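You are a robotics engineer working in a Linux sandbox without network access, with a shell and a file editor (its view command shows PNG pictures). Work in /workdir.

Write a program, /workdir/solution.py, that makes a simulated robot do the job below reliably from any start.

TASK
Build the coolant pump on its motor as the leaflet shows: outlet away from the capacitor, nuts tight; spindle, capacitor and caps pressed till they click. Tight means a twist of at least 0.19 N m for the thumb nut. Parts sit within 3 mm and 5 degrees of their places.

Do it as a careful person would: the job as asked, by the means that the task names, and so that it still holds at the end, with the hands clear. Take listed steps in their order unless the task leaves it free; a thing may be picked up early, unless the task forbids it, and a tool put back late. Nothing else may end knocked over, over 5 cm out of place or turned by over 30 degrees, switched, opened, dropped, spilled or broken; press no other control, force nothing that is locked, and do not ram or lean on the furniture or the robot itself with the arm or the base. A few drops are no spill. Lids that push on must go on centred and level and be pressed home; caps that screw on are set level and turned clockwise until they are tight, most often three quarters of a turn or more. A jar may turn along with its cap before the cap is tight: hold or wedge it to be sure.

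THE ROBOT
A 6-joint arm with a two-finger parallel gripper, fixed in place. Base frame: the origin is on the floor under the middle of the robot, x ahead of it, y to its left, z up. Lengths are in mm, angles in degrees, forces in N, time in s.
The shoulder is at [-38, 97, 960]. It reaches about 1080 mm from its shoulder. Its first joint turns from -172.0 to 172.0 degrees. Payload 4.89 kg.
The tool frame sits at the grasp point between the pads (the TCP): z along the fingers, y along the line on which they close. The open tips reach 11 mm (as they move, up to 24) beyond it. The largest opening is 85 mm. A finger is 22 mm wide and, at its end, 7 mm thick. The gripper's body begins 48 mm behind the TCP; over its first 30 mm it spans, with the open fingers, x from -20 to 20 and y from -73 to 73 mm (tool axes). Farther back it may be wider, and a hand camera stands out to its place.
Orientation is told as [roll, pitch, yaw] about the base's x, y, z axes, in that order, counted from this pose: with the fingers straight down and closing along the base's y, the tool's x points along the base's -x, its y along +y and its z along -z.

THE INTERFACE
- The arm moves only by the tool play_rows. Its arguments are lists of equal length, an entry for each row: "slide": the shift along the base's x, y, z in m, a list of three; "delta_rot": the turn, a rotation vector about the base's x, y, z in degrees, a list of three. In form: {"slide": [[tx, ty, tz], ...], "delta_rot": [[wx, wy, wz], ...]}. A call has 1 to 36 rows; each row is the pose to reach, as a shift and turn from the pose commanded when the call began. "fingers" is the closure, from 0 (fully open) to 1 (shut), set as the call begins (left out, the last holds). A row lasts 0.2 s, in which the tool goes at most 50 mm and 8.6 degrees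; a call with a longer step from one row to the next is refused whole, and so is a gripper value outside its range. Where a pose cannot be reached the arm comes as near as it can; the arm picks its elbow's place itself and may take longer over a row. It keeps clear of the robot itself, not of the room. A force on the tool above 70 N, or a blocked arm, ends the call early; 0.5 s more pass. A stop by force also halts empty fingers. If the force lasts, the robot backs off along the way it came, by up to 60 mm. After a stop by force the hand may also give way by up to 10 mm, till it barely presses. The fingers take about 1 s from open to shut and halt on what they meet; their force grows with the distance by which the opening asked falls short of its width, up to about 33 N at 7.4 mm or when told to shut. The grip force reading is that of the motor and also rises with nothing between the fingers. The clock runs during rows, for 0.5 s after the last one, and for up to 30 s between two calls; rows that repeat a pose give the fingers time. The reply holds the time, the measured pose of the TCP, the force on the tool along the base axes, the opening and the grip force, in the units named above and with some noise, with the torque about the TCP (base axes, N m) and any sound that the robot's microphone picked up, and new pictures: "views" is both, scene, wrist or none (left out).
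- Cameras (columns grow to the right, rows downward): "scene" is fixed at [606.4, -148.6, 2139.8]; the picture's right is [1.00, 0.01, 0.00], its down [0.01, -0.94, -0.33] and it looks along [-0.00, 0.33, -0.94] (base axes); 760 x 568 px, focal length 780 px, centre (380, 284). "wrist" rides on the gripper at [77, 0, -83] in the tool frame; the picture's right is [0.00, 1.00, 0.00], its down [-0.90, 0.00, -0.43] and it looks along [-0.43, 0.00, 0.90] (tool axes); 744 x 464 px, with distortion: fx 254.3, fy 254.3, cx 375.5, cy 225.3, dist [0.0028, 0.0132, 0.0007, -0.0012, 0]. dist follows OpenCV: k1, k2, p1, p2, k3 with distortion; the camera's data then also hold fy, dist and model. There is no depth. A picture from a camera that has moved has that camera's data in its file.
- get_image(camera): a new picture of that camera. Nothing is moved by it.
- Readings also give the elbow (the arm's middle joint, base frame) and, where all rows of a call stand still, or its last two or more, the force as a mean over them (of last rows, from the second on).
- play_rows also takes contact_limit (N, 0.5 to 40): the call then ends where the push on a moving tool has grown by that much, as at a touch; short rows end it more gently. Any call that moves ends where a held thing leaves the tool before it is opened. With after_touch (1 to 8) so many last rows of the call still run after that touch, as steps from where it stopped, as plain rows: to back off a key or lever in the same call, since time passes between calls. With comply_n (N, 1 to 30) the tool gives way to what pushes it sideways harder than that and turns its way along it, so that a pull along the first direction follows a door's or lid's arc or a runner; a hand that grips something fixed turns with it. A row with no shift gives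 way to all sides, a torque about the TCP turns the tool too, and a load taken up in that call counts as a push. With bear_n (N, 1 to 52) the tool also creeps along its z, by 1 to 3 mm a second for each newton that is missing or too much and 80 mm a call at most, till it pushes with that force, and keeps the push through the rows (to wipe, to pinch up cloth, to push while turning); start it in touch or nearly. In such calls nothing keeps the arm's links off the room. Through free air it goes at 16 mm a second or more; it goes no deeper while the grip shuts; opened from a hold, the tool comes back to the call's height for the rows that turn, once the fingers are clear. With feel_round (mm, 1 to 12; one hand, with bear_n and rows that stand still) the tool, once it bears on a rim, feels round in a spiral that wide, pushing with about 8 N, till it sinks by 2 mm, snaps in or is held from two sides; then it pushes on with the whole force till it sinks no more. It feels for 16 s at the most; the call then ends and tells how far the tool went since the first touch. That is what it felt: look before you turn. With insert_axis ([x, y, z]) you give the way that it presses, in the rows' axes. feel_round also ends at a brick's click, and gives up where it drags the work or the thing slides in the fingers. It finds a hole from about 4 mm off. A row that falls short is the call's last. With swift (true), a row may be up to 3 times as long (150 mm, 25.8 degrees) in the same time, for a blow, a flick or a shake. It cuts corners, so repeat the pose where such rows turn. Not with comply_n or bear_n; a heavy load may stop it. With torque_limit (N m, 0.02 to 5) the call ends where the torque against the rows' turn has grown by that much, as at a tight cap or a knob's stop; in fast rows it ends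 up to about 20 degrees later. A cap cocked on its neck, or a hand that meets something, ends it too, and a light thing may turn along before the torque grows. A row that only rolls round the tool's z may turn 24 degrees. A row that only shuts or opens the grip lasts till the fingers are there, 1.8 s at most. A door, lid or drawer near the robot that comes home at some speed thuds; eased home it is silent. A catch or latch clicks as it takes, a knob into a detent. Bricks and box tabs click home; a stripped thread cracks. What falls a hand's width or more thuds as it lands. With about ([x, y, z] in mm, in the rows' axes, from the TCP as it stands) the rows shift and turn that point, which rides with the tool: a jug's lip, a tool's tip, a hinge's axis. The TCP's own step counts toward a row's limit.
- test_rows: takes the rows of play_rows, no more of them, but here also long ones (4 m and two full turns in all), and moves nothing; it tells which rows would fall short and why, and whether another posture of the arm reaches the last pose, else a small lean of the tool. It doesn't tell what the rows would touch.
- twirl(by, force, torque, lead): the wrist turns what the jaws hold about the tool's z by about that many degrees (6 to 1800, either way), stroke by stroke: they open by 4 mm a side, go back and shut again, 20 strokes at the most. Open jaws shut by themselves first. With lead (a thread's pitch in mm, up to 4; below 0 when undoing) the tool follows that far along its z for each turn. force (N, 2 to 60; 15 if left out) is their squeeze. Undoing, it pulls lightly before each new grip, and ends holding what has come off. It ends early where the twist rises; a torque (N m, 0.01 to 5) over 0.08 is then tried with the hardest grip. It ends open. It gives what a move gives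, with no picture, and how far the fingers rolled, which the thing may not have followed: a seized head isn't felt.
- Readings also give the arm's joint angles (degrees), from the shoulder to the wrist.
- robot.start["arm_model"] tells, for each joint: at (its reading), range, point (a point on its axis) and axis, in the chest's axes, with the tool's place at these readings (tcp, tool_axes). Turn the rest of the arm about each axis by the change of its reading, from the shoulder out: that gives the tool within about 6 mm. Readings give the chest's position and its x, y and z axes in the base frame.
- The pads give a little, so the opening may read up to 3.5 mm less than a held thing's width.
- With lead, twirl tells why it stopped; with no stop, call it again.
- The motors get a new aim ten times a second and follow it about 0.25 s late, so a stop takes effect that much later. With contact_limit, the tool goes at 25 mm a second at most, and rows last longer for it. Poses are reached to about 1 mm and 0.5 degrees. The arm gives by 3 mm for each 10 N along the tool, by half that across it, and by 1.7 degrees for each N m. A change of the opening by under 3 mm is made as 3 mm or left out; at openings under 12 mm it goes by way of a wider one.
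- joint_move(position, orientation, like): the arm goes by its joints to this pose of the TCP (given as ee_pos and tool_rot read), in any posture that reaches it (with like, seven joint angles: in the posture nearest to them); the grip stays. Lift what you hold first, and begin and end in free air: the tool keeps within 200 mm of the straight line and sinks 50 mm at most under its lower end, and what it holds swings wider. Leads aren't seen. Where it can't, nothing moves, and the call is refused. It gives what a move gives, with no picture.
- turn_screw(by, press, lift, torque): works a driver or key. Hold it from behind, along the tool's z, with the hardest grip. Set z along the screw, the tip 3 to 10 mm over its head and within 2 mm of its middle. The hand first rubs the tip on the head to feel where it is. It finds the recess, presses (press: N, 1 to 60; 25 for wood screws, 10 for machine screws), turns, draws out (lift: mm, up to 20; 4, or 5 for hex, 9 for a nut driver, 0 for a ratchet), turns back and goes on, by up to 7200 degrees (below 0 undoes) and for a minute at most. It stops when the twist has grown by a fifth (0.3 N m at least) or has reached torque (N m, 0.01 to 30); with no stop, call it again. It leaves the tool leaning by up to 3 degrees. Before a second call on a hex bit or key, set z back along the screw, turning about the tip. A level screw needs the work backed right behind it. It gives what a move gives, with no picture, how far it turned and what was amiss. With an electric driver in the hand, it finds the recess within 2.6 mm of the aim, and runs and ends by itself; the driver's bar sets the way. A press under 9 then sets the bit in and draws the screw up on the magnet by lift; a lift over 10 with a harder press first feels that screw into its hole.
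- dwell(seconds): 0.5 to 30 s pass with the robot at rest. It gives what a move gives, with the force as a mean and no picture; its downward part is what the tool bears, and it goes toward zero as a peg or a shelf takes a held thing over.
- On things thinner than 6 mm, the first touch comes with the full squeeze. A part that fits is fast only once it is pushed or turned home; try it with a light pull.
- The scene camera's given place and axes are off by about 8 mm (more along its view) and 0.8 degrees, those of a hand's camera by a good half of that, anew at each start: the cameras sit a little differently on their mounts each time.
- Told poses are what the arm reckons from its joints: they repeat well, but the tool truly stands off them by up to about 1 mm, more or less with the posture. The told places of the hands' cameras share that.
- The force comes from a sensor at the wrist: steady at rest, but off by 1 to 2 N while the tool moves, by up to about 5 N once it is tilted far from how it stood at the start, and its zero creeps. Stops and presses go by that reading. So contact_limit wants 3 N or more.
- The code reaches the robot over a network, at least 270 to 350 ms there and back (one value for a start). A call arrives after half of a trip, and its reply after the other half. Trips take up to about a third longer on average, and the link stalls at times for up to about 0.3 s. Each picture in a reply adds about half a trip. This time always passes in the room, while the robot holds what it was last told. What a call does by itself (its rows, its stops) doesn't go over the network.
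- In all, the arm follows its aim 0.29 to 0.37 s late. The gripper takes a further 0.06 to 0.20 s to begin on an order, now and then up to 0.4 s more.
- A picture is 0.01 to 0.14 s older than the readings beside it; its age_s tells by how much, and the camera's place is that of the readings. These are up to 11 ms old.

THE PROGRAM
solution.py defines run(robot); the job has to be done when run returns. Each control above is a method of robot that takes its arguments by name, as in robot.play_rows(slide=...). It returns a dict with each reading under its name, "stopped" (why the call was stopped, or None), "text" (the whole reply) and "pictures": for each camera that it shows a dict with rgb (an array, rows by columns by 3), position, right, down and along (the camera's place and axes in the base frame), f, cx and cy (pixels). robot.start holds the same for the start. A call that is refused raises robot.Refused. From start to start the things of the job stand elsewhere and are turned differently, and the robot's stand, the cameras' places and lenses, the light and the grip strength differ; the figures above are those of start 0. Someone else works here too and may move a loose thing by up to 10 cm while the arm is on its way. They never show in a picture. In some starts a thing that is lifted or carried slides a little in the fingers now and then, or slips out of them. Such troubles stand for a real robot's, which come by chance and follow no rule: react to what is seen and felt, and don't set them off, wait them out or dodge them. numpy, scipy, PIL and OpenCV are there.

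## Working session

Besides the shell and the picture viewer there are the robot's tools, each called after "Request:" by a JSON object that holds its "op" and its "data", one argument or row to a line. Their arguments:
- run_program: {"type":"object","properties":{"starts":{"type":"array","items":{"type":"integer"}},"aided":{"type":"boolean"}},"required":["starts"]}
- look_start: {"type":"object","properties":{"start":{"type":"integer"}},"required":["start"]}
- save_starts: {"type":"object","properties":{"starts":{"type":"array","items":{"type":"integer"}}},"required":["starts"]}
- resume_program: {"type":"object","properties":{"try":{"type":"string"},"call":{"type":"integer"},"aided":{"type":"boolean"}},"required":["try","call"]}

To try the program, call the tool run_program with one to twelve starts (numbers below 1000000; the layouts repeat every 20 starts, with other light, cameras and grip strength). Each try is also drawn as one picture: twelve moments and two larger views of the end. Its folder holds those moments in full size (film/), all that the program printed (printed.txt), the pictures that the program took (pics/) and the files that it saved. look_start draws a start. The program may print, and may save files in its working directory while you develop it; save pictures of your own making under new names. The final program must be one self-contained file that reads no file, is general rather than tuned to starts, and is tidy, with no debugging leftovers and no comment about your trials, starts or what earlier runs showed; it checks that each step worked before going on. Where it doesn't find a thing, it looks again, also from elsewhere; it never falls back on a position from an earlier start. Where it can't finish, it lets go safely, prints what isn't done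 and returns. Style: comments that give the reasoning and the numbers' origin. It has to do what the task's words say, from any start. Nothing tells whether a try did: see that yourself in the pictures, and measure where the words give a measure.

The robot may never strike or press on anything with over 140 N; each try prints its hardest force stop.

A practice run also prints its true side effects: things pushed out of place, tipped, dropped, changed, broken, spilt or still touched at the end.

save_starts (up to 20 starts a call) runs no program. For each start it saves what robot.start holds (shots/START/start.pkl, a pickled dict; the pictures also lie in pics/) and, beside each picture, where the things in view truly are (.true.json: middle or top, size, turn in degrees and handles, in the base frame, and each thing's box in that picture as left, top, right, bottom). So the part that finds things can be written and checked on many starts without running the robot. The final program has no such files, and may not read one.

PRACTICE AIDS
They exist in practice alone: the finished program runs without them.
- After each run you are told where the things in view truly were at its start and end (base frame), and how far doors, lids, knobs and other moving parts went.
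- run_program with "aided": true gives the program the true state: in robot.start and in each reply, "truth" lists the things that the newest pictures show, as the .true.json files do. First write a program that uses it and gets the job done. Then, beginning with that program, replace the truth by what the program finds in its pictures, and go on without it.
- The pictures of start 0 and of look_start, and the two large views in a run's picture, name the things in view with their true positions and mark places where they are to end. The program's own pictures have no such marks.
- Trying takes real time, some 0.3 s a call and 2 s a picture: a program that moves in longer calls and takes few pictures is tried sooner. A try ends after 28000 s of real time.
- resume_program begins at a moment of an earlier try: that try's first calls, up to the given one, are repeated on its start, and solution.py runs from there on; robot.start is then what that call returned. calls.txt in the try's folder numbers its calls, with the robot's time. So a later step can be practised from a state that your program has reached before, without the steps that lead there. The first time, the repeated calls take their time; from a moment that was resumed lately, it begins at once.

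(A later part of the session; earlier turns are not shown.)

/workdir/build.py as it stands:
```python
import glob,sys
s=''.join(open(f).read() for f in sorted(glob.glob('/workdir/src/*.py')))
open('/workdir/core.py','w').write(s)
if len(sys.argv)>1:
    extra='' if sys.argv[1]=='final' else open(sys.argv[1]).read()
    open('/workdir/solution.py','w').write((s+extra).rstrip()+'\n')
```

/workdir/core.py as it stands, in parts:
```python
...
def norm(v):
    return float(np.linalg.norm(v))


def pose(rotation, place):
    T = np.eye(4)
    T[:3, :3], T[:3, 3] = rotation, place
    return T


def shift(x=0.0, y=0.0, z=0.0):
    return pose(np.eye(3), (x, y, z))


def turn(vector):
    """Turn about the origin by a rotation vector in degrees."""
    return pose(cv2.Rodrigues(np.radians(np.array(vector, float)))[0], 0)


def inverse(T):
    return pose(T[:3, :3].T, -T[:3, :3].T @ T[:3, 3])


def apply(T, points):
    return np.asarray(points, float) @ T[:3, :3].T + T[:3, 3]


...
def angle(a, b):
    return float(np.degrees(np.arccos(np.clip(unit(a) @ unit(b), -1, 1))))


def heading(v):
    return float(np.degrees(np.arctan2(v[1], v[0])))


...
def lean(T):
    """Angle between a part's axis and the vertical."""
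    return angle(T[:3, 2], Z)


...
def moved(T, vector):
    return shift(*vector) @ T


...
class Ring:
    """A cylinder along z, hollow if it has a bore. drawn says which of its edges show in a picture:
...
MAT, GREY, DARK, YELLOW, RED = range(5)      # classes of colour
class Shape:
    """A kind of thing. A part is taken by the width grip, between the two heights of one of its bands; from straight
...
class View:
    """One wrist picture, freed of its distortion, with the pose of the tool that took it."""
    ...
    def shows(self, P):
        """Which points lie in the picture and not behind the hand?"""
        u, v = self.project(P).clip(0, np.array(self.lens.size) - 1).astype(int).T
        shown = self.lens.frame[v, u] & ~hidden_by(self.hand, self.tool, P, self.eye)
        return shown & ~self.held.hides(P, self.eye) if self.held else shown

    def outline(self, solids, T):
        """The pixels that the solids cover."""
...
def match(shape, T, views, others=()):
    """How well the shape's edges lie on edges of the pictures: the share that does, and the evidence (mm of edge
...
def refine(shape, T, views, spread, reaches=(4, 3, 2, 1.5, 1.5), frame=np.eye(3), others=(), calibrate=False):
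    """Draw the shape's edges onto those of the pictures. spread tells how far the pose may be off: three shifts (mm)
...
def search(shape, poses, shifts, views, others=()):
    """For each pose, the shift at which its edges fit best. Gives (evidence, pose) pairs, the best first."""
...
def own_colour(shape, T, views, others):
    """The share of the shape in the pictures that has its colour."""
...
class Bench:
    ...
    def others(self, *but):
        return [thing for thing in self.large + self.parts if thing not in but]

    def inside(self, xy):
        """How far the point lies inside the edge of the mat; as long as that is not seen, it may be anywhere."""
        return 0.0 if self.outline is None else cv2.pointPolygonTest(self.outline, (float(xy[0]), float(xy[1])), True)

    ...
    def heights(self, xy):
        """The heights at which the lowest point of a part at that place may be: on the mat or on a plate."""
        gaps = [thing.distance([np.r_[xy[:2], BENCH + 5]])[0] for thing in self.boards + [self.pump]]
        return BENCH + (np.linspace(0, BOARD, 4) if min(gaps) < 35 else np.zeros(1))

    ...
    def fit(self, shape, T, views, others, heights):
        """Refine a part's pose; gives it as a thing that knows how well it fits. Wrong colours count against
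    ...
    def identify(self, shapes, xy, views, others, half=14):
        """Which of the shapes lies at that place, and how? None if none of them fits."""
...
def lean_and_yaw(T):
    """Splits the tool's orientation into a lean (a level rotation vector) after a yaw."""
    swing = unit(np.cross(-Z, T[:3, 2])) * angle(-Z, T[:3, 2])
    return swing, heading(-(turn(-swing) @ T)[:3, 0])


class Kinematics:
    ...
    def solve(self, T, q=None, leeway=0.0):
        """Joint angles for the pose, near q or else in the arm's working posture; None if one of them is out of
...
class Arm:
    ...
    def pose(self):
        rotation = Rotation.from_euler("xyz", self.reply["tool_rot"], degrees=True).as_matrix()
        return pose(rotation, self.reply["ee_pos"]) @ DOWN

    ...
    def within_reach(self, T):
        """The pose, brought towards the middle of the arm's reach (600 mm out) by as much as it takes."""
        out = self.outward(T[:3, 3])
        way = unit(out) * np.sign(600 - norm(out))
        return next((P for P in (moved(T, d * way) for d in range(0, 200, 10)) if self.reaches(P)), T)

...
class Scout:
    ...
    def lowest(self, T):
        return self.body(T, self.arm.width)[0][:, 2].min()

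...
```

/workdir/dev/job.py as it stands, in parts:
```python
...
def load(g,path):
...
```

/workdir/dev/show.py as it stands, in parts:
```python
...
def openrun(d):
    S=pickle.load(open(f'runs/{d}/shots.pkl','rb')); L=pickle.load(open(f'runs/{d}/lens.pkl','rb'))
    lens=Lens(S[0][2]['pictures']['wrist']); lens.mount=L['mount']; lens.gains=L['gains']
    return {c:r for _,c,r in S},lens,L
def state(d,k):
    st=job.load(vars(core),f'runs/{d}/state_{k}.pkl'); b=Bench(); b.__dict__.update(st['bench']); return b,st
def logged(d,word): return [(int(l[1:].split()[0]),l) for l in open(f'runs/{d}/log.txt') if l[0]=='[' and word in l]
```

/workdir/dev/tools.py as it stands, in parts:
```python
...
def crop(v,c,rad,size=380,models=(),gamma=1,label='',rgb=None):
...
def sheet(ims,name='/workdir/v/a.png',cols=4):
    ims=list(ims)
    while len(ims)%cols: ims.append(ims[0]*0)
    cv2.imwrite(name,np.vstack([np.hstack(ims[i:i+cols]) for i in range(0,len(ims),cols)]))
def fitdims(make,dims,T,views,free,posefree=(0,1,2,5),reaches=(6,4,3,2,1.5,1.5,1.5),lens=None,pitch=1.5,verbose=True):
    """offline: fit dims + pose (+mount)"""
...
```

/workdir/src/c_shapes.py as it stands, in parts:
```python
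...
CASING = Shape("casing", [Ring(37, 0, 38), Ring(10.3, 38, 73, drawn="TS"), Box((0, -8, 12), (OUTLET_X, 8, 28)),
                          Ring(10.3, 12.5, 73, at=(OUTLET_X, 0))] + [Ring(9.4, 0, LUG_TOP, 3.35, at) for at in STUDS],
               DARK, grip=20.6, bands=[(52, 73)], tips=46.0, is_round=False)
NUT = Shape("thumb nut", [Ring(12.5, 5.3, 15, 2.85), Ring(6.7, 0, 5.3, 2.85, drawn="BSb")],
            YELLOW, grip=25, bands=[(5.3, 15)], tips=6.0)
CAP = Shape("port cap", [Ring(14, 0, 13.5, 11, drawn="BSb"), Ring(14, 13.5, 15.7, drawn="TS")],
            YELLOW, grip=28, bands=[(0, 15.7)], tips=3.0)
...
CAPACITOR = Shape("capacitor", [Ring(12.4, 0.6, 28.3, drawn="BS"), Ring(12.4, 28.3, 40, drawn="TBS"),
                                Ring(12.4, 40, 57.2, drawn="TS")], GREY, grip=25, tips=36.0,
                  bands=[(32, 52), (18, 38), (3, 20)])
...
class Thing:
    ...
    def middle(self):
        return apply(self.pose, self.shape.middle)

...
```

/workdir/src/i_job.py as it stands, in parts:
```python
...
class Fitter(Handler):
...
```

```bash
cd /workdir && grep -n "== state 13" runs/026_start8/log.txt; cut -c1-260 runs/026_start8/log.txt | grep -v "pump d" | awk -F'[][ ]' '$2>372 && $2<428'; echo == 9;  cut -c1-330 runs/026_start9/log.txt | grep -v "pump d" | awk -F'[][ ]' '$2<16 || ($2>76 && $2<150)'; grep -n "^8 \|^9 \|start 8\|start 9" all_truth.txt | head; head -c 900 all_truth.txt
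```

```text
203:[366 1922] == state 13 call 366 real 2644
[377 1974] hold d [-0.8  0.1 -0.2] [ 0.  -0.6  0.4] sh 0.56 w 24.80 at [526.3 598.9 796.3] err [ 0.3 -0.1  0.3] lean 89/90
[377 1974] picked tilt -28.52 slant 60.00 width 24.80
[379 1988] hold d [-0.6  0.1 -0.3] [ 0.  -0.7  0.4] sh 0.58 w 24.80 at [ 87.7 579.9 840. ] err [ 0.7 -0.1 -1. ] lean 13/14
[384 2001] set down tilt 48.00 at [ 87.7 580.6 770.1] err [  0.7   0.6 -70.9] lean 13/14
[388 2024] inspect capacitor -> None
[398 2058] survey [('someth', 450, 987), ('someth', 1141, 342)]
[401 2089] inspect TROUBLE there is no clear way for the arm
[412 2128] survey [('someth', 1145, 343), ('someth', 443, 969), ('someth', 554, 981)]
[412 2128] recovered
[421 2169] survey [('someth', 1144, 342), ('someth', 443, 969), ('someth', 553, 981)]
[425 2205] inspect something -> None
[427 2226] inspect TROUBLE there is no clear way for the arm
== 9
[77 334] hold d [0.5 0.1 0.1] [-0.  -0.1  0. ] sh 0.53 w 6.00 at [544.6 585.  861.5] err [-0.4 -0.  -0.5] lean 0/0
[79 340] lower False 77.64 [-1.2 -1.5  7.7] off [ 0.4 -0.5] 1
[80 342] lower False 77.64 [-1.9 -2.1 12.2] off [ 0.4 -0.5] 1
[84 351] locate [ 0.2 -0.1  0.4] 0.24 0.75 0.77
[84 351] == state 2 call 84 real 320
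[88 372] inspect thrust washer -> thrust washer at [302.6 562.7 761.2] err [-0.4 -0.3  0.2] lean 0/0 sh 0.70 ev 98
[95 396] hold d [0.1 0.1 0.1] [0.  0.1 0. ] sh 0.53 w 17.10 at [302.6 562.5 805.7] err [-0.4  0.5 -0.3] lean 0/0
[95 396] picked tilt 0.00 slant 0.00 width 17.10
[96 402] hold d [0.1 0.  0.1] [0.  0.1 0. ] sh 0.54 w 17.10 at [544.9 585.5 915.8] err [-0.1  0.5 -0.2] lean 0/0
[98 406] hold d [-0.   0.   0.1] [-0.   0.2 -0. ] sh 0.55 w 17.10 at [544.8 585.7 885.9] err [-0.2  0.7 -0.1] lean 0/0
[101 413] lower False 128.99 [-0.4 -0.4  0.7] off [-0.2 -0.6] 0
[102 416] lower False 115.09 [-0.7 -0.7  0.5] off [-0.3 -0.6] 0
[106 425] locate [-0.2 -0.2  0.6] 0.29 0.45 0.71
[106 425] == state 3 call 106 real 374
[114 456] survey [('thrust', 257, 601), ('seal', 310, 733), ('someth', 408, 1085), ('someth', 1110, 449), ('casing', 724, 410), ('port c', 517, 319), ('capaci', 272, 829), ('port c', 722, 157), ('thumb ', 707, 284), ('thumb ', 847, 309), ('thumb ', 397, 510), ('thumb ', 495, 381), ('port c', 553, 1068), ('thumb ', 559, 1097)]
[117 485] inspect casing -> casing at [734.4 396.3 785.5] err [ 0.4  0.3 -1.5] lean 0/0 sh 0.64 ev 1074
[121 512] inspect capacitor -> capacitor at [272.3 829.7 751.9] err [ 0.3  0.7 -0.1] lean 88/90 sh 0.61 ev 191
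[123 535] inspect TROUBLE there is no clear way for the arm
[134 579] survey [('thrust', 258, 601), ('seal', 310, 733), ('someth', 415, 1087), ('someth', 1110, 448), ('casing', 724, 410), ('port c', 517, 318), ('capaci', 272, 829), ('port c', 722, 157), ('thumb ', 847, 309), ('thumb ', 707, 284), ('thumb ', 398, 510), ('thumb ', 495, 381)]
[134 579] recovered
[142 626] survey [('thrust', 257, 601), ('seal', 310, 733), ('someth', 415, 1087), ('someth', 1108, 448), ('casing', 724, 410), ('port c', 517, 319), ('capaci', 272, 829), ('port c', 722, 157), ('thumb ', 847, 309), ('thumb ', 707, 284), ('thumb ', 397, 509), ('thumb ', 495, 381), ('port c', 559, 1107)]
[145 654] inspect casing -> casing at [734.3 396.3 785.8] err [ 0.3  0.3 -1.2] lean 0/0 sh 0.64 ev 1066
[149 681] inspect capacitor -> capacitor at [272.3 829.5 752.1] err [0.3 0.5 0.1] lean 89/90 sh 0.60 ev 177
  File "solution.py", line 1365, in find
    part = self.inspect(min(likely, key=lambda part: (
        part is not lead, part.shape is not shape, part.evidence < 2 * part.shape.radius,
        norm(part.middle - bench.pump.middle))))
  File "/workdir/dev/job.py", line 47, in w
    try: r=fn(*a,**k)
           ~~^^^^^^^^
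  File "solution.py", line 1339, in inspect
    bench, views = self.bench, self.close_views(part)
                               ~~~~~~~~~~~~~~~~^^^^^^
  File "solution.py", line 1283, in close_views
    return [self.look(T) for T in min(choices, key=lambda choice: choice[0])[1]]
            ~~~~~~~~~^^^
  File "solution.py", line 1211, in look
    self.goto(T, views="wrist")
    ~~~~~~~~~^^^^^^^^^^^^^^^^^^
  File "solution.py", line 1192, in goto
    raise Trouble("there is no clear way for the arm")

--- 0 [236.6, 368.4, 1035.0] [0.0, 0.0, 0.0] [-0.0, 0.1, 960.0] [ 606.4 -148.6 2139.8] 254.3 (464, 744, 3) (568, 760, 3)
   pump motor [582.0, 394.0, 816.0] [185.0, 150.0, 153.0] -45.0 0 [740.0, 893.0] 
   magnet can [450.0, 734.0, 760.0] [58.0, 58.0, 40.0] -134.0 0 [740.0, 780.0] 
   thrust washer [371.0, 475.0, 761.0] [18.0, 18.0, 3.0] -38.0 0 [760.0, 763.0] 
   magnet impeller [521.0, 524.0, 758.0] [42.0, 42.0, 36.0] -145.0 0 [740.0, 776.0] 
   thrust washer [323.0, 512.0, 761.0] [18.0, 18.0, 3.0] -38.0 0 [760.0, 763.0] 
   casing seal [371.0, 646.0, 762.0] [58.0, 58.0, 4.0] -38.0 0 [760.0, 763.0] 
   pump casing [927.0, 164.0, 787.0] [125.0, 90.0, 74.0] 47.0 0 [750.0, 824.0] 
   ceramic spindle [407.0, 522.0, 782.0] [11.0, 11.0, 57.0] -38.0 0 [754.0, 811.0] 
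   thumb nut [804.0, 344.0, 752.0] [25.0, 25.0, 15.0] -142.0 90 [737.0, 767.0] 
   thumb nut [453.0, 264.0, 747.0] [25.0, 25.0,
```

```bash
cd /workdir && python3 build.py && cat > t0.py <<'E'
from dev.show import *
ims=[]
R,lens,L=openrun('026_start8')
b,st=state('026_start8',13)
for c in (386,387,388):
    v=View(R[c],lens); t=[t for t in R[c]['truth'] if t['name']=='motor capacitor']
    print(c,v.eye,t and (t[0]['centre'],t[0]['tilt']))
    ims.append(crop(v,(92,580,765),70,label=c))
V=[View(R[c],lens) for c in (386,387,388)]
b.parts=[]
print(b.outline[:,0], b.inside((95,580)))
for half in (14,20):
    th=b.identify([CAPACITOR],np.array([87.7,580.6]),V,b.others(),half); print(th and (th.middle,lean(th.pose),th.share,th.evidence))
th=b.fit(CAPACITOR,shift(95,580,740),V,b.others(),b.heights((95,580))); print(th.middle,lean(th.pose),th.share,th.evidence,own_colour(CAPACITOR,th.pose,V,[]))
ims.append(crop(V[0],(92,580,765),70,models=[(CAPACITOR.solids,th.pose)]))
R,lens,L=openrun('026_start9')
for c in R:
    if 106<c<115:
        v=View(R[c],lens); p=np.array([212,698,765.])
        if v.shows(p[None])[0] and norm(v.eye-p)<520: ims.append(crop(v,p,90,label=c))
print([ (t['centre'],t['tilt']) for t in R[114]['truth'] if 'impeller' in t['name']])
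sheet(ims[:8])
E
python3 t0.py
```

```text
386 [137.89 536.18 939.21] ([95.0, 580.0, 769.0], 0)
387 [ 28.31 541.4  939.33] ([95.0, 580.0, 769.0], 0)
388 [ 81.59 503.27 939.4 ] ([95.0, 580.0, 769.0], 0)
[[1264.  288.]
 [1240.  392.]
 [1008.  624.]
 [ 440. 1152.]
 [ 424. 1144.]
 [ 128.  848.]
 [ -48.  664.]
 [ -48.  648.]
 [ 600.   -8.]
 [ 776. -184.]
 [ 792. -192.]
 [ 800. -192.]
 [ 816. -184.]
 [ 984.  -24.]
 [1248.  232.]
 [1264.  248.]] 53.94732791283447
None
None
[ 95.06 580.06 767.63] 8.537736462515939e-07 0.5260803051175651 -4.461588457846105 0.642421398404505
[([212.0, 698.0, 768.0], 0)]
```

View /workdir/v/a.png

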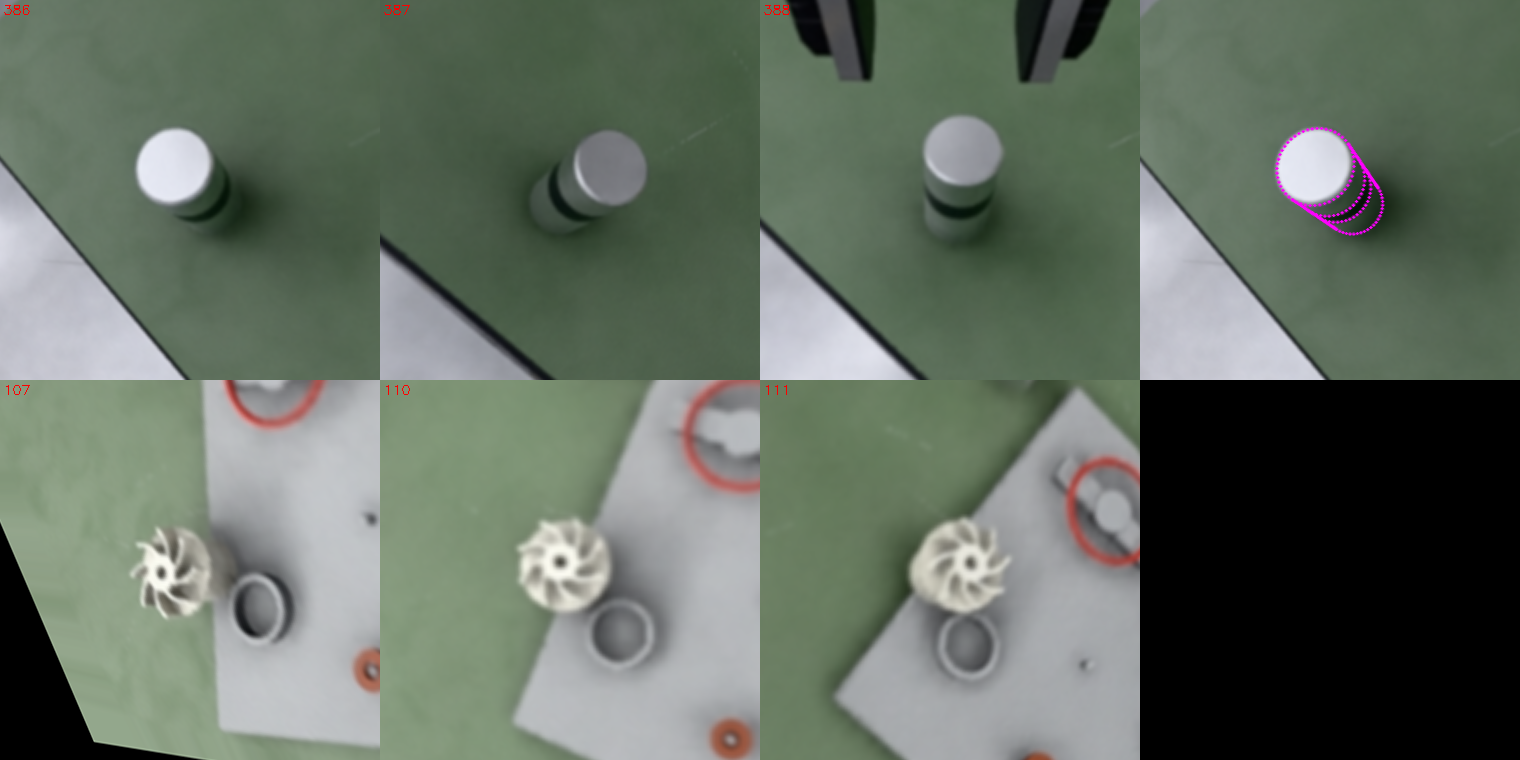

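```bash
cd /workdir
cat > t0.py <<'E'
from dev.show import *
R,lens,L=openrun('026_start14')
b,st=state('026_start14',7)
class Fake:
    start=pickle.load(open('shots/14/start.pkl','rb'))
f=Fitter(Fake()); f.bench=b; f.lens=lens
f.arm.reply=R[248]; f.arm.aim=f.arm.pose
print(f.arm.pose[:3,3],f.arm.joints,lean_and_yaw(f.arm.pose), f.ceiling,f.lowest(f.arm.aim), f.base)
A=moved(f.arm.aim,(f.ceiling-f.lowest(f.arm.aim))*Z)
print(f.arm.kinematics.solve(A), f.arm.kinematics.solve(A,f.arm.joints,3))
for dz in range(0,200,30): print(dz,f.arm.kinematics.solve(moved(A,dz*Z),f.arm.joints,100), f.arm.within_reach(moved(A,dz*Z))[:3,3])
E
python3 t0.py; grep -h "hold d" runs/02[45]_start*/log.txt | python3 -c "
import sys,re
n=0
for l in sys.stdin:
    n+=1
    m=re.findall(r'\[([^\]]*)\]',l)
    e=[float(x) for x in m[4].split()] if len(m)>4 else [0]
    le=re.search(r'lean (\d+)/(\d+)',l)
    if max(map(abs,e))>1.6 or (le and abs(int(le[1])-int(le[2]))>2): print(l.strip()[:170])
print(n)
"; grep -h "inspect" runs/026_start*/log.txt | python3 -c "
import sys,re
n=0
for l in sys.stdin:
    n+=1
    m=re.findall(r'\[([^\]]*)\]',l)
    e=[float(x) for x in m[2].split()] if len(m)>2 else [0]
    le=re.search(r'lean (\d+)/(\d+)',l)
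    if max(map(abs,e))>1.6 or (le and abs(int(le[1])-int(le[2]))>1): print(l.strip()[:170])
print(n)
" | head -40
```

```text
[298.  221.  815.4] [ 18.5  -2.8 149.3 146.4  89.9 -21.5] (array([ 0.08,  0.06, -0.  ]), 39.99999999999999) 937.5 791.9201287167512 [59.9   0.11  0.  ]
None None
0 [ 18.4  -23.18 135.31 112.1   89.9  -21.6 ] [334.66 255.01 960.98]
30 [ 18.4  -25.03 131.64 106.58  89.9  -21.6 ] [341.99 261.81 990.98]
60 [ 18.4  -26.3  127.77 101.44  89.9  -21.6 ] [ 349.32  268.61 1020.98]
90 [ 18.4  -27.08 123.73  96.61  89.9  -21.6 ] [ 356.65  275.41 1050.98]
120 [ 18.4  -27.44 119.51  92.03  89.9  -21.6 ] [ 363.98  282.21 1080.98]
150 [ 18.4  -27.43 115.12  87.65  89.9  -21.6 ] [ 363.98  282.21 1110.98]
180 [ 18.4  -27.09 110.56  83.44  89.9  -21.6 ] [ 363.98  282.21 1140.98]
[130 481] hold d [-0.5  0.1  0.1] [0. 0. 0.] sh 0.74 w 5.60 at [313.5 440.6 885.3] err [ 0.5  0.6 -1.7] lean 0/0
178
[153 548] inspect casing -> casing at [482.9 211.5 786.5] err [33.9 -6.5  5.5] lean 9/10 sh 0.51 ev 479
[81 328] inspect impeller -> impeller at [214.3 544.5 758.7] err [-0.7 -0.5  0.7] lean 73/76 sh 0.61 ev 137
[218 794] inspect thumb nut -> thumb nut at [654.2 362.3 747. ] err [0.2 0.3 0. ] lean 3/0 sh 0.75 ev 160
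[264 1272] inspect thumb nut -> thumb nut at [806.6 395.1 747. ] err [ 0.6 -0.9  0. ] lean 7/0 sh 0.75 ev 163
[121 512] inspect capacitor -> capacitor at [272.3 829.7 751.9] err [ 0.3  0.7 -0.1] lean 88/90 sh 0.61 ev 191
[176 848] inspect capacitor -> capacitor at [272.2 829.7 751.8] err [ 0.2  0.7 -0.2] lean 88/90 sh 0.63 ev 205
125
```

```bash
cd /workdir && cat > t0.py <<'E'
from dev.show import *
ims=[]
R,lens,L=openrun('026_start8')
b,st=state('026_start8',9); b.parts=[]
V=[View(R[c],lens) for c in (262,263,264)]
th=b.identify([NUT],np.array([806.6,395.1]),V,b.others()); print(th.middle,lean(th.pose),th.share,th.evidence, b.heights((806,395)))
T=refine(NUT,shift(806.6,395.5,740),V,(2,2,2,0,0,0)); print(T[:3,3],match(NUT,T,V,b.others()))
ims+=[crop(v,th.middle,22,models=[(NUT.solids,th.pose)]) for v in V]+[crop(V[0],th.middle,22)]
R,lens,L=openrun('026_start1')
b,st=state('026_start1',6); b.parts=[]
V=[View(R[c],lens) for c in (151,152,153)]
th=b.identify([CASING],np.array([482.9,211.5]),V,b.others()); print(th.middle,lean(th.pose),th.share,th.evidence)
print([t for t in R[153]['truth'] if 'casing' in t['name']])
ims+=[crop(v,th.middle,100,models=[(CASING.solids,th.pose)],gamma=.6) for v in V]+[crop(V[0],th.middle,100,gamma=.6)]
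sheet(ims[:8])
E
python3 t0.py
```

```text
[806.61 395.13 747.06] 7.053374788083083 0.7443827189175329 162.43925313270478 [740.]
[806.03 395.9  739.68] (0.7442920570353209, 160.96252493487154)
[465.83 214.36 783.72] 9.423123427151973 0.5943611207157378 927.1025458140688
[{'name': 'casing seal', 'centre': [528.0, 448.0, 853.0], 'size': [58.0, 58.0, 4.0], 'yaw': 38.0, 'tilt': 3, 'foot_top_z': [850.0, 856.0]}, {'name': 'pump casing', 'centre': [449.0, 218.0, 781.0], 'size': [125.0, 90.0, 74.0], 'yaw': 171.0, 'tilt': 10, 'foot_top_z': [734.0, 828.0]}]
```

View /workdir/v/a.png

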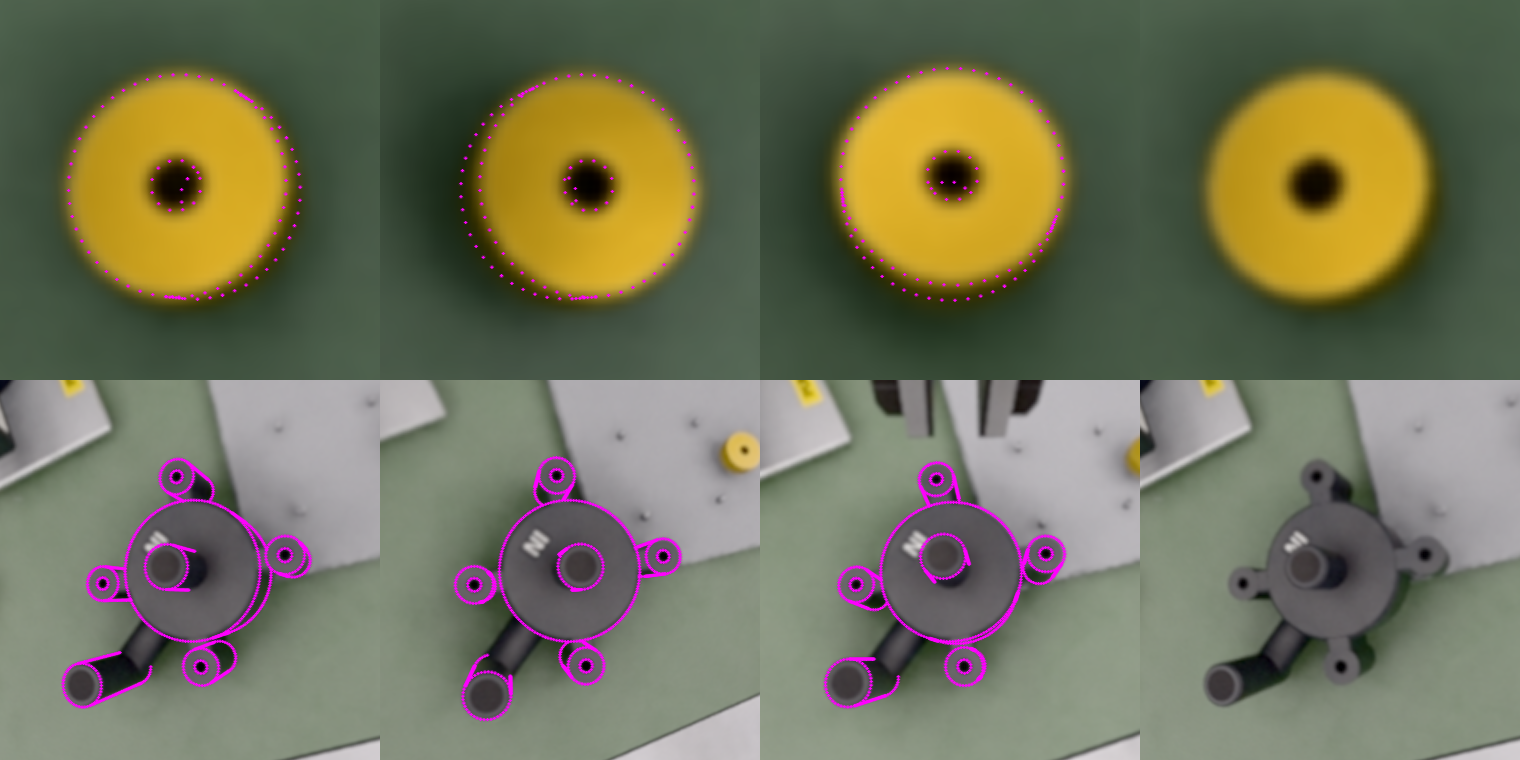

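```bash
cd /workdir && cat > t0.py <<'E'
from dev.show import *
b,st=state('026_start1',6); print([(p.shape.name,p.middle.round()) for p in b.parts if norm(p.middle[:2]-(466,214))<120])
for s in (0,1,7,8,14):
    d=f'026_start{s}'; R,lens,L=openrun(d); b,st=state(d,6); P=b.pump.pose
    c=st['n']
    print(s,[l.strip()[:90] for k,l in logged(d,'locate') if k==c], [l for k,l in logged(d,'centred')])
    for c in (c,max(R)):
      print('  ',c,[(t['name'][-8:],apply(inverse(P),t['centre']).round(1).tolist(),t['tilt']) for t in R[c]['truth'] if norm(np.array(t['centre'][:2])-P[:2,3])<25 and 'motor' not in t['name']])
E
python3 t0.py; grep -h "twirl" runs/026_start*/log.txt | cut -c1-140 | grep -v "twirl  " | head -30
```

```text
[('casing', array([465., 214., 784.]))]
0 ['[152 553] locate [-0.7 -0.8  0. ] 2.82 0.65 0.98'] []
   152 [('gnet can', [-0.3, -0.8, 94.1], 0), ('t washer', [0.4, -0.1, 89.1], 0), ('impeller', [0.4, -0.1, 108.1], 0), ('t washer', [0.4, -0.1, 128.1], 0), ('ing seal', [-0.3, -0.8, 113.1], 2), (' spindle', [-0.3, -0.8, 106.1], 0)]
   640 [('gnet can', [-1.0, -0.1, 94.1], 0), ('t washer', [-1.0, -0.1, 89.1], 0), ('impeller', [-0.3, 0.6, 108.1], 0), ('t washer', [-0.3, 0.6, 128.1], 0), ('ing seal', [-1.0, -0.1, 112.1], 0), ('p casing', [17.4, -0.1, 141.1], 0), (' spindle', [-1.0, -0.1, 106.1], 0), ('port cap', [-0.3, 0.6, 173.1], 0)]
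1 ['[150 539] locate [0.1 0.2 0.2] 2.45 0.60 0.94'] []
   150 [('gnet can', [-0.4, -0.1, 93.8], 0), ('t washer', [0.2, -0.9, 88.8], 0), ('impeller', [0.2, -0.9, 107.8], 0), ('t washer', [-0.4, -0.1, 127.8], 0), ('ing seal', [0.4, 0.5, 112.8], 3), (' spindle', [-0.4, -0.1, 105.8], 0)]
   837 [('gnet can', [-0.4, -0.1, 93.8], 0), ('t washer', [-0.4, -0.1, 88.8], 0), ('impeller', [0.2, -0.9, 107.8], 0), ('t washer', [-0.4, -0.1, 127.8], 0), ('ing seal', [-0.4, -0.1, 111.8], 0), ('p casing', [-17.6, -0.3, 140.8], 0), (' spindle', [-0.4, -0.1, 105.8], 0), ('port cap', [0.2, -0.9, 172.8], 0)]
7 ['[152 574] locate [-0.5 -1.   0.7] 2.73 0.66 0.96'] []
   152 [('gnet can', [0.2, -0.3, 94.3], 0), ('t washer', [-0.5, -1.0, 89.3], 0), ('impeller', [-0.5, 0.4, 108.3], 0), ('t washer', [0.2, -0.3, 128.3], 0), ('ing seal', [-0.5, -1.0, 113.3], 2), (' spindle', [0.2, -0.3, 106.3], 0)]
   496 [('gnet can', [0.2, -0.3, 94.3], 0), ('t washer', [-1.2, -0.3, 89.3], 0), ('impeller', [-0.5, 0.4, 108.3], 0), ('t washer', [0.2, -0.3, 128.3], 0), ('ing seal', [-0.5, -1.0, 112.3], 0), ('p casing', [17.8, 0.7, 141.3], 0), (' spindle', [0.2, -0.3, 106.3], 0), ('port cap', [0.2, 1.1, 173.3], 0)]
8 ['[182 670] locate [0.3 0.2 1.5] 1.09 0.68 0.96'] ['[180 666] centred\n']
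   182 [('gnet can', [-0.1, 0.4, 94.4], 0), ('t washer', [-0.1, 0.4, 89.4], 0), ('impeller', [0.6, -0.4, 108.4], 0), ('t washer', [-0.1, 0.4, 128.4], 0), ('ing seal', [-0.1, 0.4, 113.4], 3), (' spindle', [-0.1, 0.4, 106.4], 0)]
   478 [('gnet can', [-0.1, 0.4, 94.4], 0), ('t washer', [-0.1, 0.4, 89.4], 0), ('impeller', [-0.1, 0.4, 108.4], 0), ('t washer', [-0.1, 0.4, 128.4], 0), ('ing seal', [-0.1, 0.4, 112.4], 0), ('p casing', [16.9, -0.1, 141.4], 0), (' spindle', [-0.1, 0.4, 106.4], 0), ('port cap', [-0.1, 0.4, 173.4], 0)]
14 ['[155 552] locate [ 0.7 -0.2  1.7] 1.82 0.67 0.98'] []
   155 [('gnet can', [0.5, -0.1, 94.0], 0), ('t washer', [-0.5, -0.1, 89.0], 0), ('impeller', [-0.5, -0.1, 108.0], 0), ('t washer', [-0.5, -0.1, 128.0], 0), ('ing seal', [1.5, -0.1, 113.0], 3), (' spindle', [0.5, -0.1, 106.0], 0)]
   248 [('gnet can', [-0.5, -0.1, 94.0], 0), ('t washer', [-0.5, 0.9, 89.0], 0), ('impeller', [-0.5, -0.1, 108.0], 0), ('t washer', [-0.5, -0.1, 128.0], 0), ('ing seal', [0.5, -0.1, 112.0], 0), ('p casing', [17.5, 0.7, 141.0], 0), (' spindle', [-0.5, -0.1, 106.0], 0)]
[201 879] twirl the twist at the wrist rose to the torque asked for 201.00 145.05 [-0.06, -0.12, 0.0]
[222 1105] twirl the twist at the wrist rose to the torque asked for 207.00 147.11 [0.0, -0.2, 0.01]
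[263 1421] twirl the twist at the wrist rose to the torque asked for 201.00 145.39 [0.06, -0.16, 0.03]
[284 1649] twirl the twist at the wrist rose to the torque asked for 227.00 143.77 [0.02, -0.09, 0.02]
[198 850] twirl the twist at the wrist rose to the torque asked for 203.00 145.36 [-0.17, -0.11, 0.04]
[221 1084] twirl the twist at the wrist rose to the torque asked for 229.00 146.85 [-0.08, -0.12, 0.03]
[242 1306] twirl the twist at the wrist rose to the torque asked for 229.00 144.43 [-0.07, -0.2, 0.03]
[263 1532] twirl the twist at the wrist rose to the torque asked for 203.00 145.70 [-0.08, -0.11, 0.03]
[200 901] twirl the twist at the wrist rose to the torque asked for 201.00 145.04 [-0.07, 0.06, 0.02]
[221 1131] twirl the twist at the wrist rose to the torque asked for 206.00 146.94 [0.06, 0.12, 0.01]
[242 1362] twirl the twist at the wrist rose to the torque asked for 206.00 146.31 [0.07, 0.15, 0.01]
[299 1760] twirl the twist at the wrist rose to the torque asked for 181.00 147.63 [0.02, 0.11, -0.01]
[233 1007] twirl the twist at the wrist rose to the torque asked for 203.00 144.28 [0.09, -0.06, -0.02]
[256 1242] twirl the twist at the wrist rose to the torque asked for 181.00 145.44 [0.07, -0.06, -0.02]
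[279 1485] twirl the twist at the wrist rose to the torque asked for 203.00 145.37 [0.06, -0.1, -0.02]
[300 1714] twirl the twist at the wrist rose to the torque asked for 203.00 145.44 [0.07, -0.04, 0.0]
```

```bash
cd /workdir && cat > t0.py <<'E'
from dev.show import *
import core
R,lens,L=openrun('026_start1')
b,st=state('026_start1',6)
part=[p for p in b.parts if p.shape is CASING][0]; b.parts.remove(part)
print(heading(part.pose[:3,0]),part.evidence)
V=[View(R[c],lens) for c in (151,152,153)]
fit=b.fit
def f(*a):
    t=fit(*a); print(t.shape.name,t.middle,round(heading(t.pose[:3,0])),round(lean(t.pose),1),round(t.share,2),round(t.evidence),round(own_colour(t.shape,t.pose,V,[]),2)); return t
b.fit=f
th=b.identify([CASING],part.middle,V,b.others())
E
python3 t0.py
```

```text
170.69368485464148 916.9361222532195
casing [467.37 215.21 780.74] 172 8.2 0.41 -90 0.96
casing [467.37 215.21 780.74] 172 8.2 0.41 -90 0.96
casing [466.57 214.3  781.79] 171 8.7 0.48 274 0.96
casing [466.57 214.3  781.79] 171 8.7 0.48 274 0.96
casing [466.19 214.32 782.58] -99 9.3 0.48 273 0.8
casing [465.84 214.33 783.62] -99 9.5 0.5 402 0.79
casing [465.84 214.32 783.62] -9 9.5 0.51 479 0.83
casing [465.84 214.33 783.64] 81 9.4 0.51 476 0.82
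```

```bash
cd /workdir && cut -c1-170 runs/026_start1/log.txt | grep -v "pump d\|hold d" | awk -F'[][ ]' '$2>262 && $2<440'; cat > t0.py <<'E'
from dev.show import *
R,lens,L=openrun('026_start1')
cs=[c for c,l in logged('026_start1','inspect') if 'port cap' in l][:3]
ims=[]
for c in cs:
    V=[View(R[k],lens) for k in sorted(k for k in R if k<=c)[-3:]]
    b,st=state('026_start1',11); b.parts=[]
    t=min([t for t in R[c]['truth'] if t['name']=='port cap'],key=lambda t:norm(np.array(t['centre'])-V[2].tool[:3,3]))
    th=b.identify([CAP],np.array(t['centre']),V,b.others()); print(c,th.middle,lean(th.pose),th.evidence,t['tilt'])
    ims+=[crop(v,th.middle,26) for v in V]+[crop(V[0],th.middle,26,models=[(CAP.solids,th.pose)])]
sheet(ims)
E
python3 t0.py
```

```text
[263 1532] twirl the twist at the wrist rose to the torque asked for 203.00 145.70 [-0.08, -0.11, 0.03]
[267 1540] locate [0.1 0.3 0.5] 1.55 0.68 0.98
[267 1540] == state 11 call 267 real 2279
[271 1562] inspect port cap -> port cap at [687.9 380.9 748.2] err [-0.1 -0.1  0.2] lean 180/180 sh 0.74 ev 233
[278 1596] picked tilt 55.00 slant -125.00 width 27.30
[285 1623] set down tilt -35.00 at [672.3 -72.5 754. ] err [ -0.7  -0.5 -70. ] lean 90/90
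[289 1644] inspect port cap -> port cap at [671.7 -72.4 754.3] err [-0.3 -0.4  0.3] lean 91/90 sh 0.72 ev 151
[299 1682] picked tilt 51.17 slant -40.00 width 27.30
[307 1713] set down tilt -28.00 at [671.6 -72.5 750.9] err [ -0.4   0.5 -69.1] lean 12/168
[311 1734] inspect port cap -> port cap at [669.4 -73.5 748.2] err [ 0.4 -0.5  0.2] lean 180/180 sh 0.75 ev 236
[318 1764] picked tilt 55.00 slant -125.00 width 27.90
[325 1790] set down tilt -35.00 at [672.1 -72.5 753.8] err [  0.1   0.5 -70.2] lean 90/90
[329 1811] inspect port cap -> port cap at [671.5 -74.9 754.4] err [-0.5  0.1  0.4] lean 91/90 sh 0.73 ev 156
[338 1847] picked tilt 51.03 slant -40.00 width 27.60
[346 1878] set down tilt -28.00 at [672.1 -72.2 751.2] err [  0.1   0.8 -68.8] lean 11/169
[350 1899] inspect port cap -> port cap at [670.8 -72.7 748.1] err [-0.2  0.3  0.1] lean 180/180 sh 0.73 ev 224
[357 1928] picked tilt 55.00 slant -125.00 width 27.90
[364 1954] set down tilt -35.00 at [671.9 -72.5 753.8] err [ -0.1  -0.5 -70.2] lean 90/90
[377 2002] survey [('someth', 390, 987), ('someth', 1075, 341), ('port c', 375, 351), ('capaci', 407, 624), ('port c', 670, -73)]
[377 2002] recovered
[381 2035] inspect port cap -> port cap at [375.1 350.9 747.3] err [ 0.1 -0.1 -0.7] lean 0/0 sh 0.78 ev 181
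[389 2063] picked tilt -0.00 slant 0.00 width 27.60
[393 2075] lower False 168.27 [-0.8  0.1  0.2] off [ 0.1 -0.3] 0
[394 2078] lower True 165.37 [-2.5 -1.4 14.3] off [ 0.5 -0.4] 0
[398 2086] locate [ 0.1 -0.5  2.5] 0.61 0.80 1.00
[402 2097] press touch 166.28
[403 2101] bear 25  [-4.7 -2.1 23.1] 0.00 1
[405 2104] pressed 25 166.08 0.00 0
[406 2109] bear 38  [-6.4 -3.3 34. ] 0.00 2
[408 2113] pressed 38 164.98 0.00 1
[412 2121] locate [ 0.1 -0.4  0.9] 0.86 0.79 1.00
[412 2121] == state 12 call 412 real 2703
[416 2145] inspect port cap -> port cap at [671.1 -73.  754.1] err [ 0.1 -0.   0.1] lean 91/90 sh 0.69 ev 132
[424 2180] picked tilt 50.66 slant -40.00 width 27.90
[432 2211] set down tilt -28.00 at [663.9 -72.  750.9] err [ -0.1  -0.  -69.1] lean 12/169
[436 2232] inspect port cap -> port cap at [662.5 -71.9 748. ] err [0.5 0.1 0. ] lean 180/180 sh 0.74 ev 233
271 [687.86 380.86 748.17] 179.99999692167535 233.48502196268262 180
289 [671.7  -72.43 754.29] 91.16758860077938 150.57907143613642 90
311 [669.42 -73.48 748.21] 179.99999743867906 235.84476081593291 180
```

View /workdir/v/a.png

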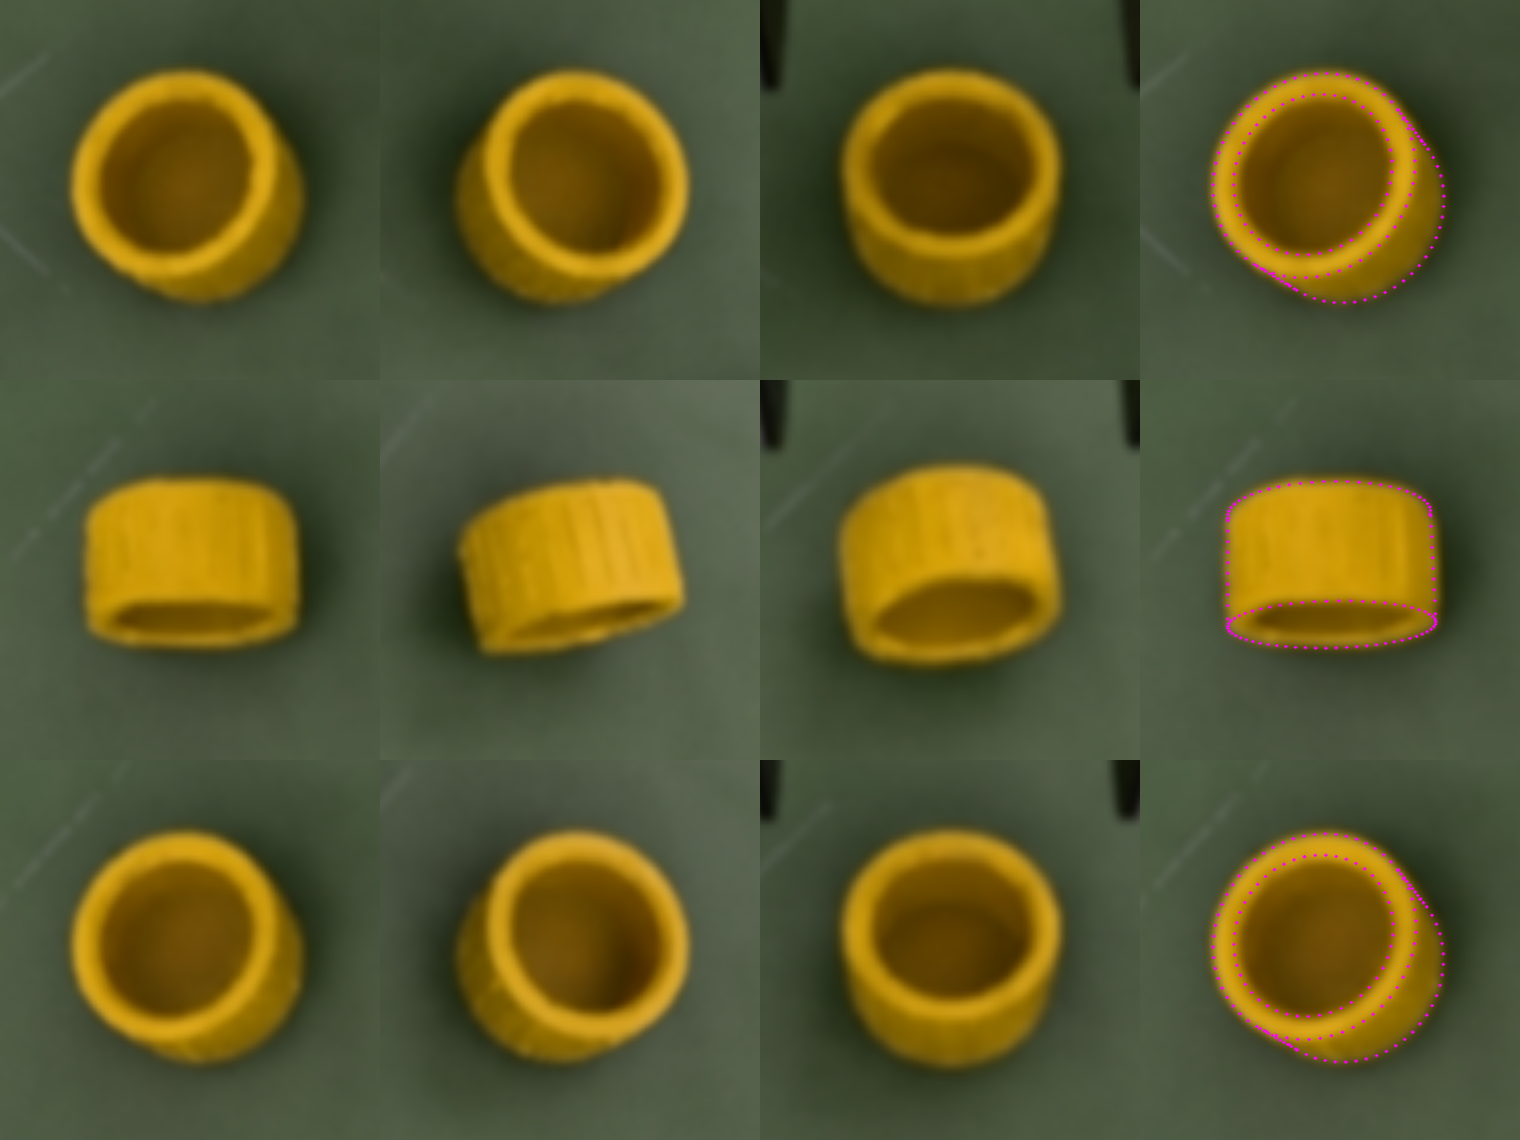

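```bash
cd /workdir && cat > t0.py <<'E'
from dev.show import *
import core
R,lens,L=openrun('026_start1')
cs=[c for c,l in logged('026_start1','inspect') if 'port cap' in l and ('lean 9' in l or 'lean 180' in l)]
b,st=state('026_start1',11); b.parts=[]
def make(m): return [Ring(m['r'], 0, 13.5, m['b'], drawn="BSb"), Ring(m['r'], 13.5, m['h'], drawn="TS")]
for c in cs[:8]:
    V=[View(R[k],lens) for k in sorted(k for k in R if k<=c)[-3:]]
    t=min([t for t in R[c]['truth'] if t['name']=='port cap'],key=lambda t:norm(np.array(t['centre'])-V[2].tool[:3,3]))
    th=b.identify([CAP],np.array(t['centre']),V,b.others())
    if t['tilt']==180:
        fitdims(make,dict(r=14,b=11,h=15.7),th.pose,V,['r','b','h'],posefree=(0,1,2),reaches=(2,1.5,1.5,1.5)); continue
    out=[]
    for bore in (11,10.4):
        S=Shape('c',make(dict(r=14,b=bore,h=15.7)),YELLOW)
        for T in (th.pose,th.pose@shift(z=15.7)@turn(180*X)):
            t=b.fit(S,T,V,b.others(),np.array([740.])); out.append((round(t.evidence),round(t.share,2)))
    print(c,out,[round(90-angle(v.eye-th.middle,th.pose[:3,2])) for v in V])
E
python3 t0.py
```

```text
{'r': 14.16, 'b': 10.84, 'h': 14.36} [687.92 380.91 755.59] 180.0 180.0 [(0.27, 0.82), (0.21, 0.78), (0.24, 0.83)]
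289 [(151, 0.72), (120, 0.58), (151, 0.72), (107, 0.56)] [16, 12, 26]
{'r': 14.11, 'b': 10.71, 'h': 14.48} [669.43 -73.49 755.7 ] -180.0 180.0 [(0.24, 0.81), (0.23, 0.81), (0.23, 0.84)]
329 [(156, 0.73), (129, 0.59), (156, 0.73), (111, 0.56)] [16, 12, 26]
{'r': 14.13, 'b': 10.73, 'h': 14.54} [670.81 -72.7  755.56] 180.0 180.0 [(0.25, 0.8), (0.28, 0.81), (0.3, 0.8)]
416 [(132, 0.69), (118, 0.58), (132, 0.69), (101, 0.55)] [17, 12, 27]
{'r': 14.17, 'b': 10.76, 'h': 14.37} [662.52 -71.91 755.44] 180.0 180.0 [(0.26, 0.82), (0.22, 0.81), (0.25, 0.82)]
454 [(151, 0.71), (123, 0.58), (151, 0.71), (107, 0.56)] [16, 12, 26]
```

```bash
cd /workdir && cat > t0.py <<'E'
from dev.show import *
R,lens,L=openrun('026_start1')
b,st=state('026_start1',11); b.parts=[]
c=289
V=[View(R[k],lens) for k in sorted(k for k in R if k<=c)[-3:]]
th=b.identify([CAP],np.array([671.7,-72.4]),V,b.others())
t=b.fit(CAP,th.pose@shift(z=15.7)@turn(180*X),V,b.others(),np.array([740.]))
print(t.middle,lean(t.pose),th.middle)
sheet([crop(v,th.middle,20,size=480,models=[(CAP.solids,t.pose)]) for v in V],cols=3)
E
python3 t0.py
```

```text
[671.63 -72.42 754.32] 89.67089507512354 [671.7  -72.43 754.3 ]
```

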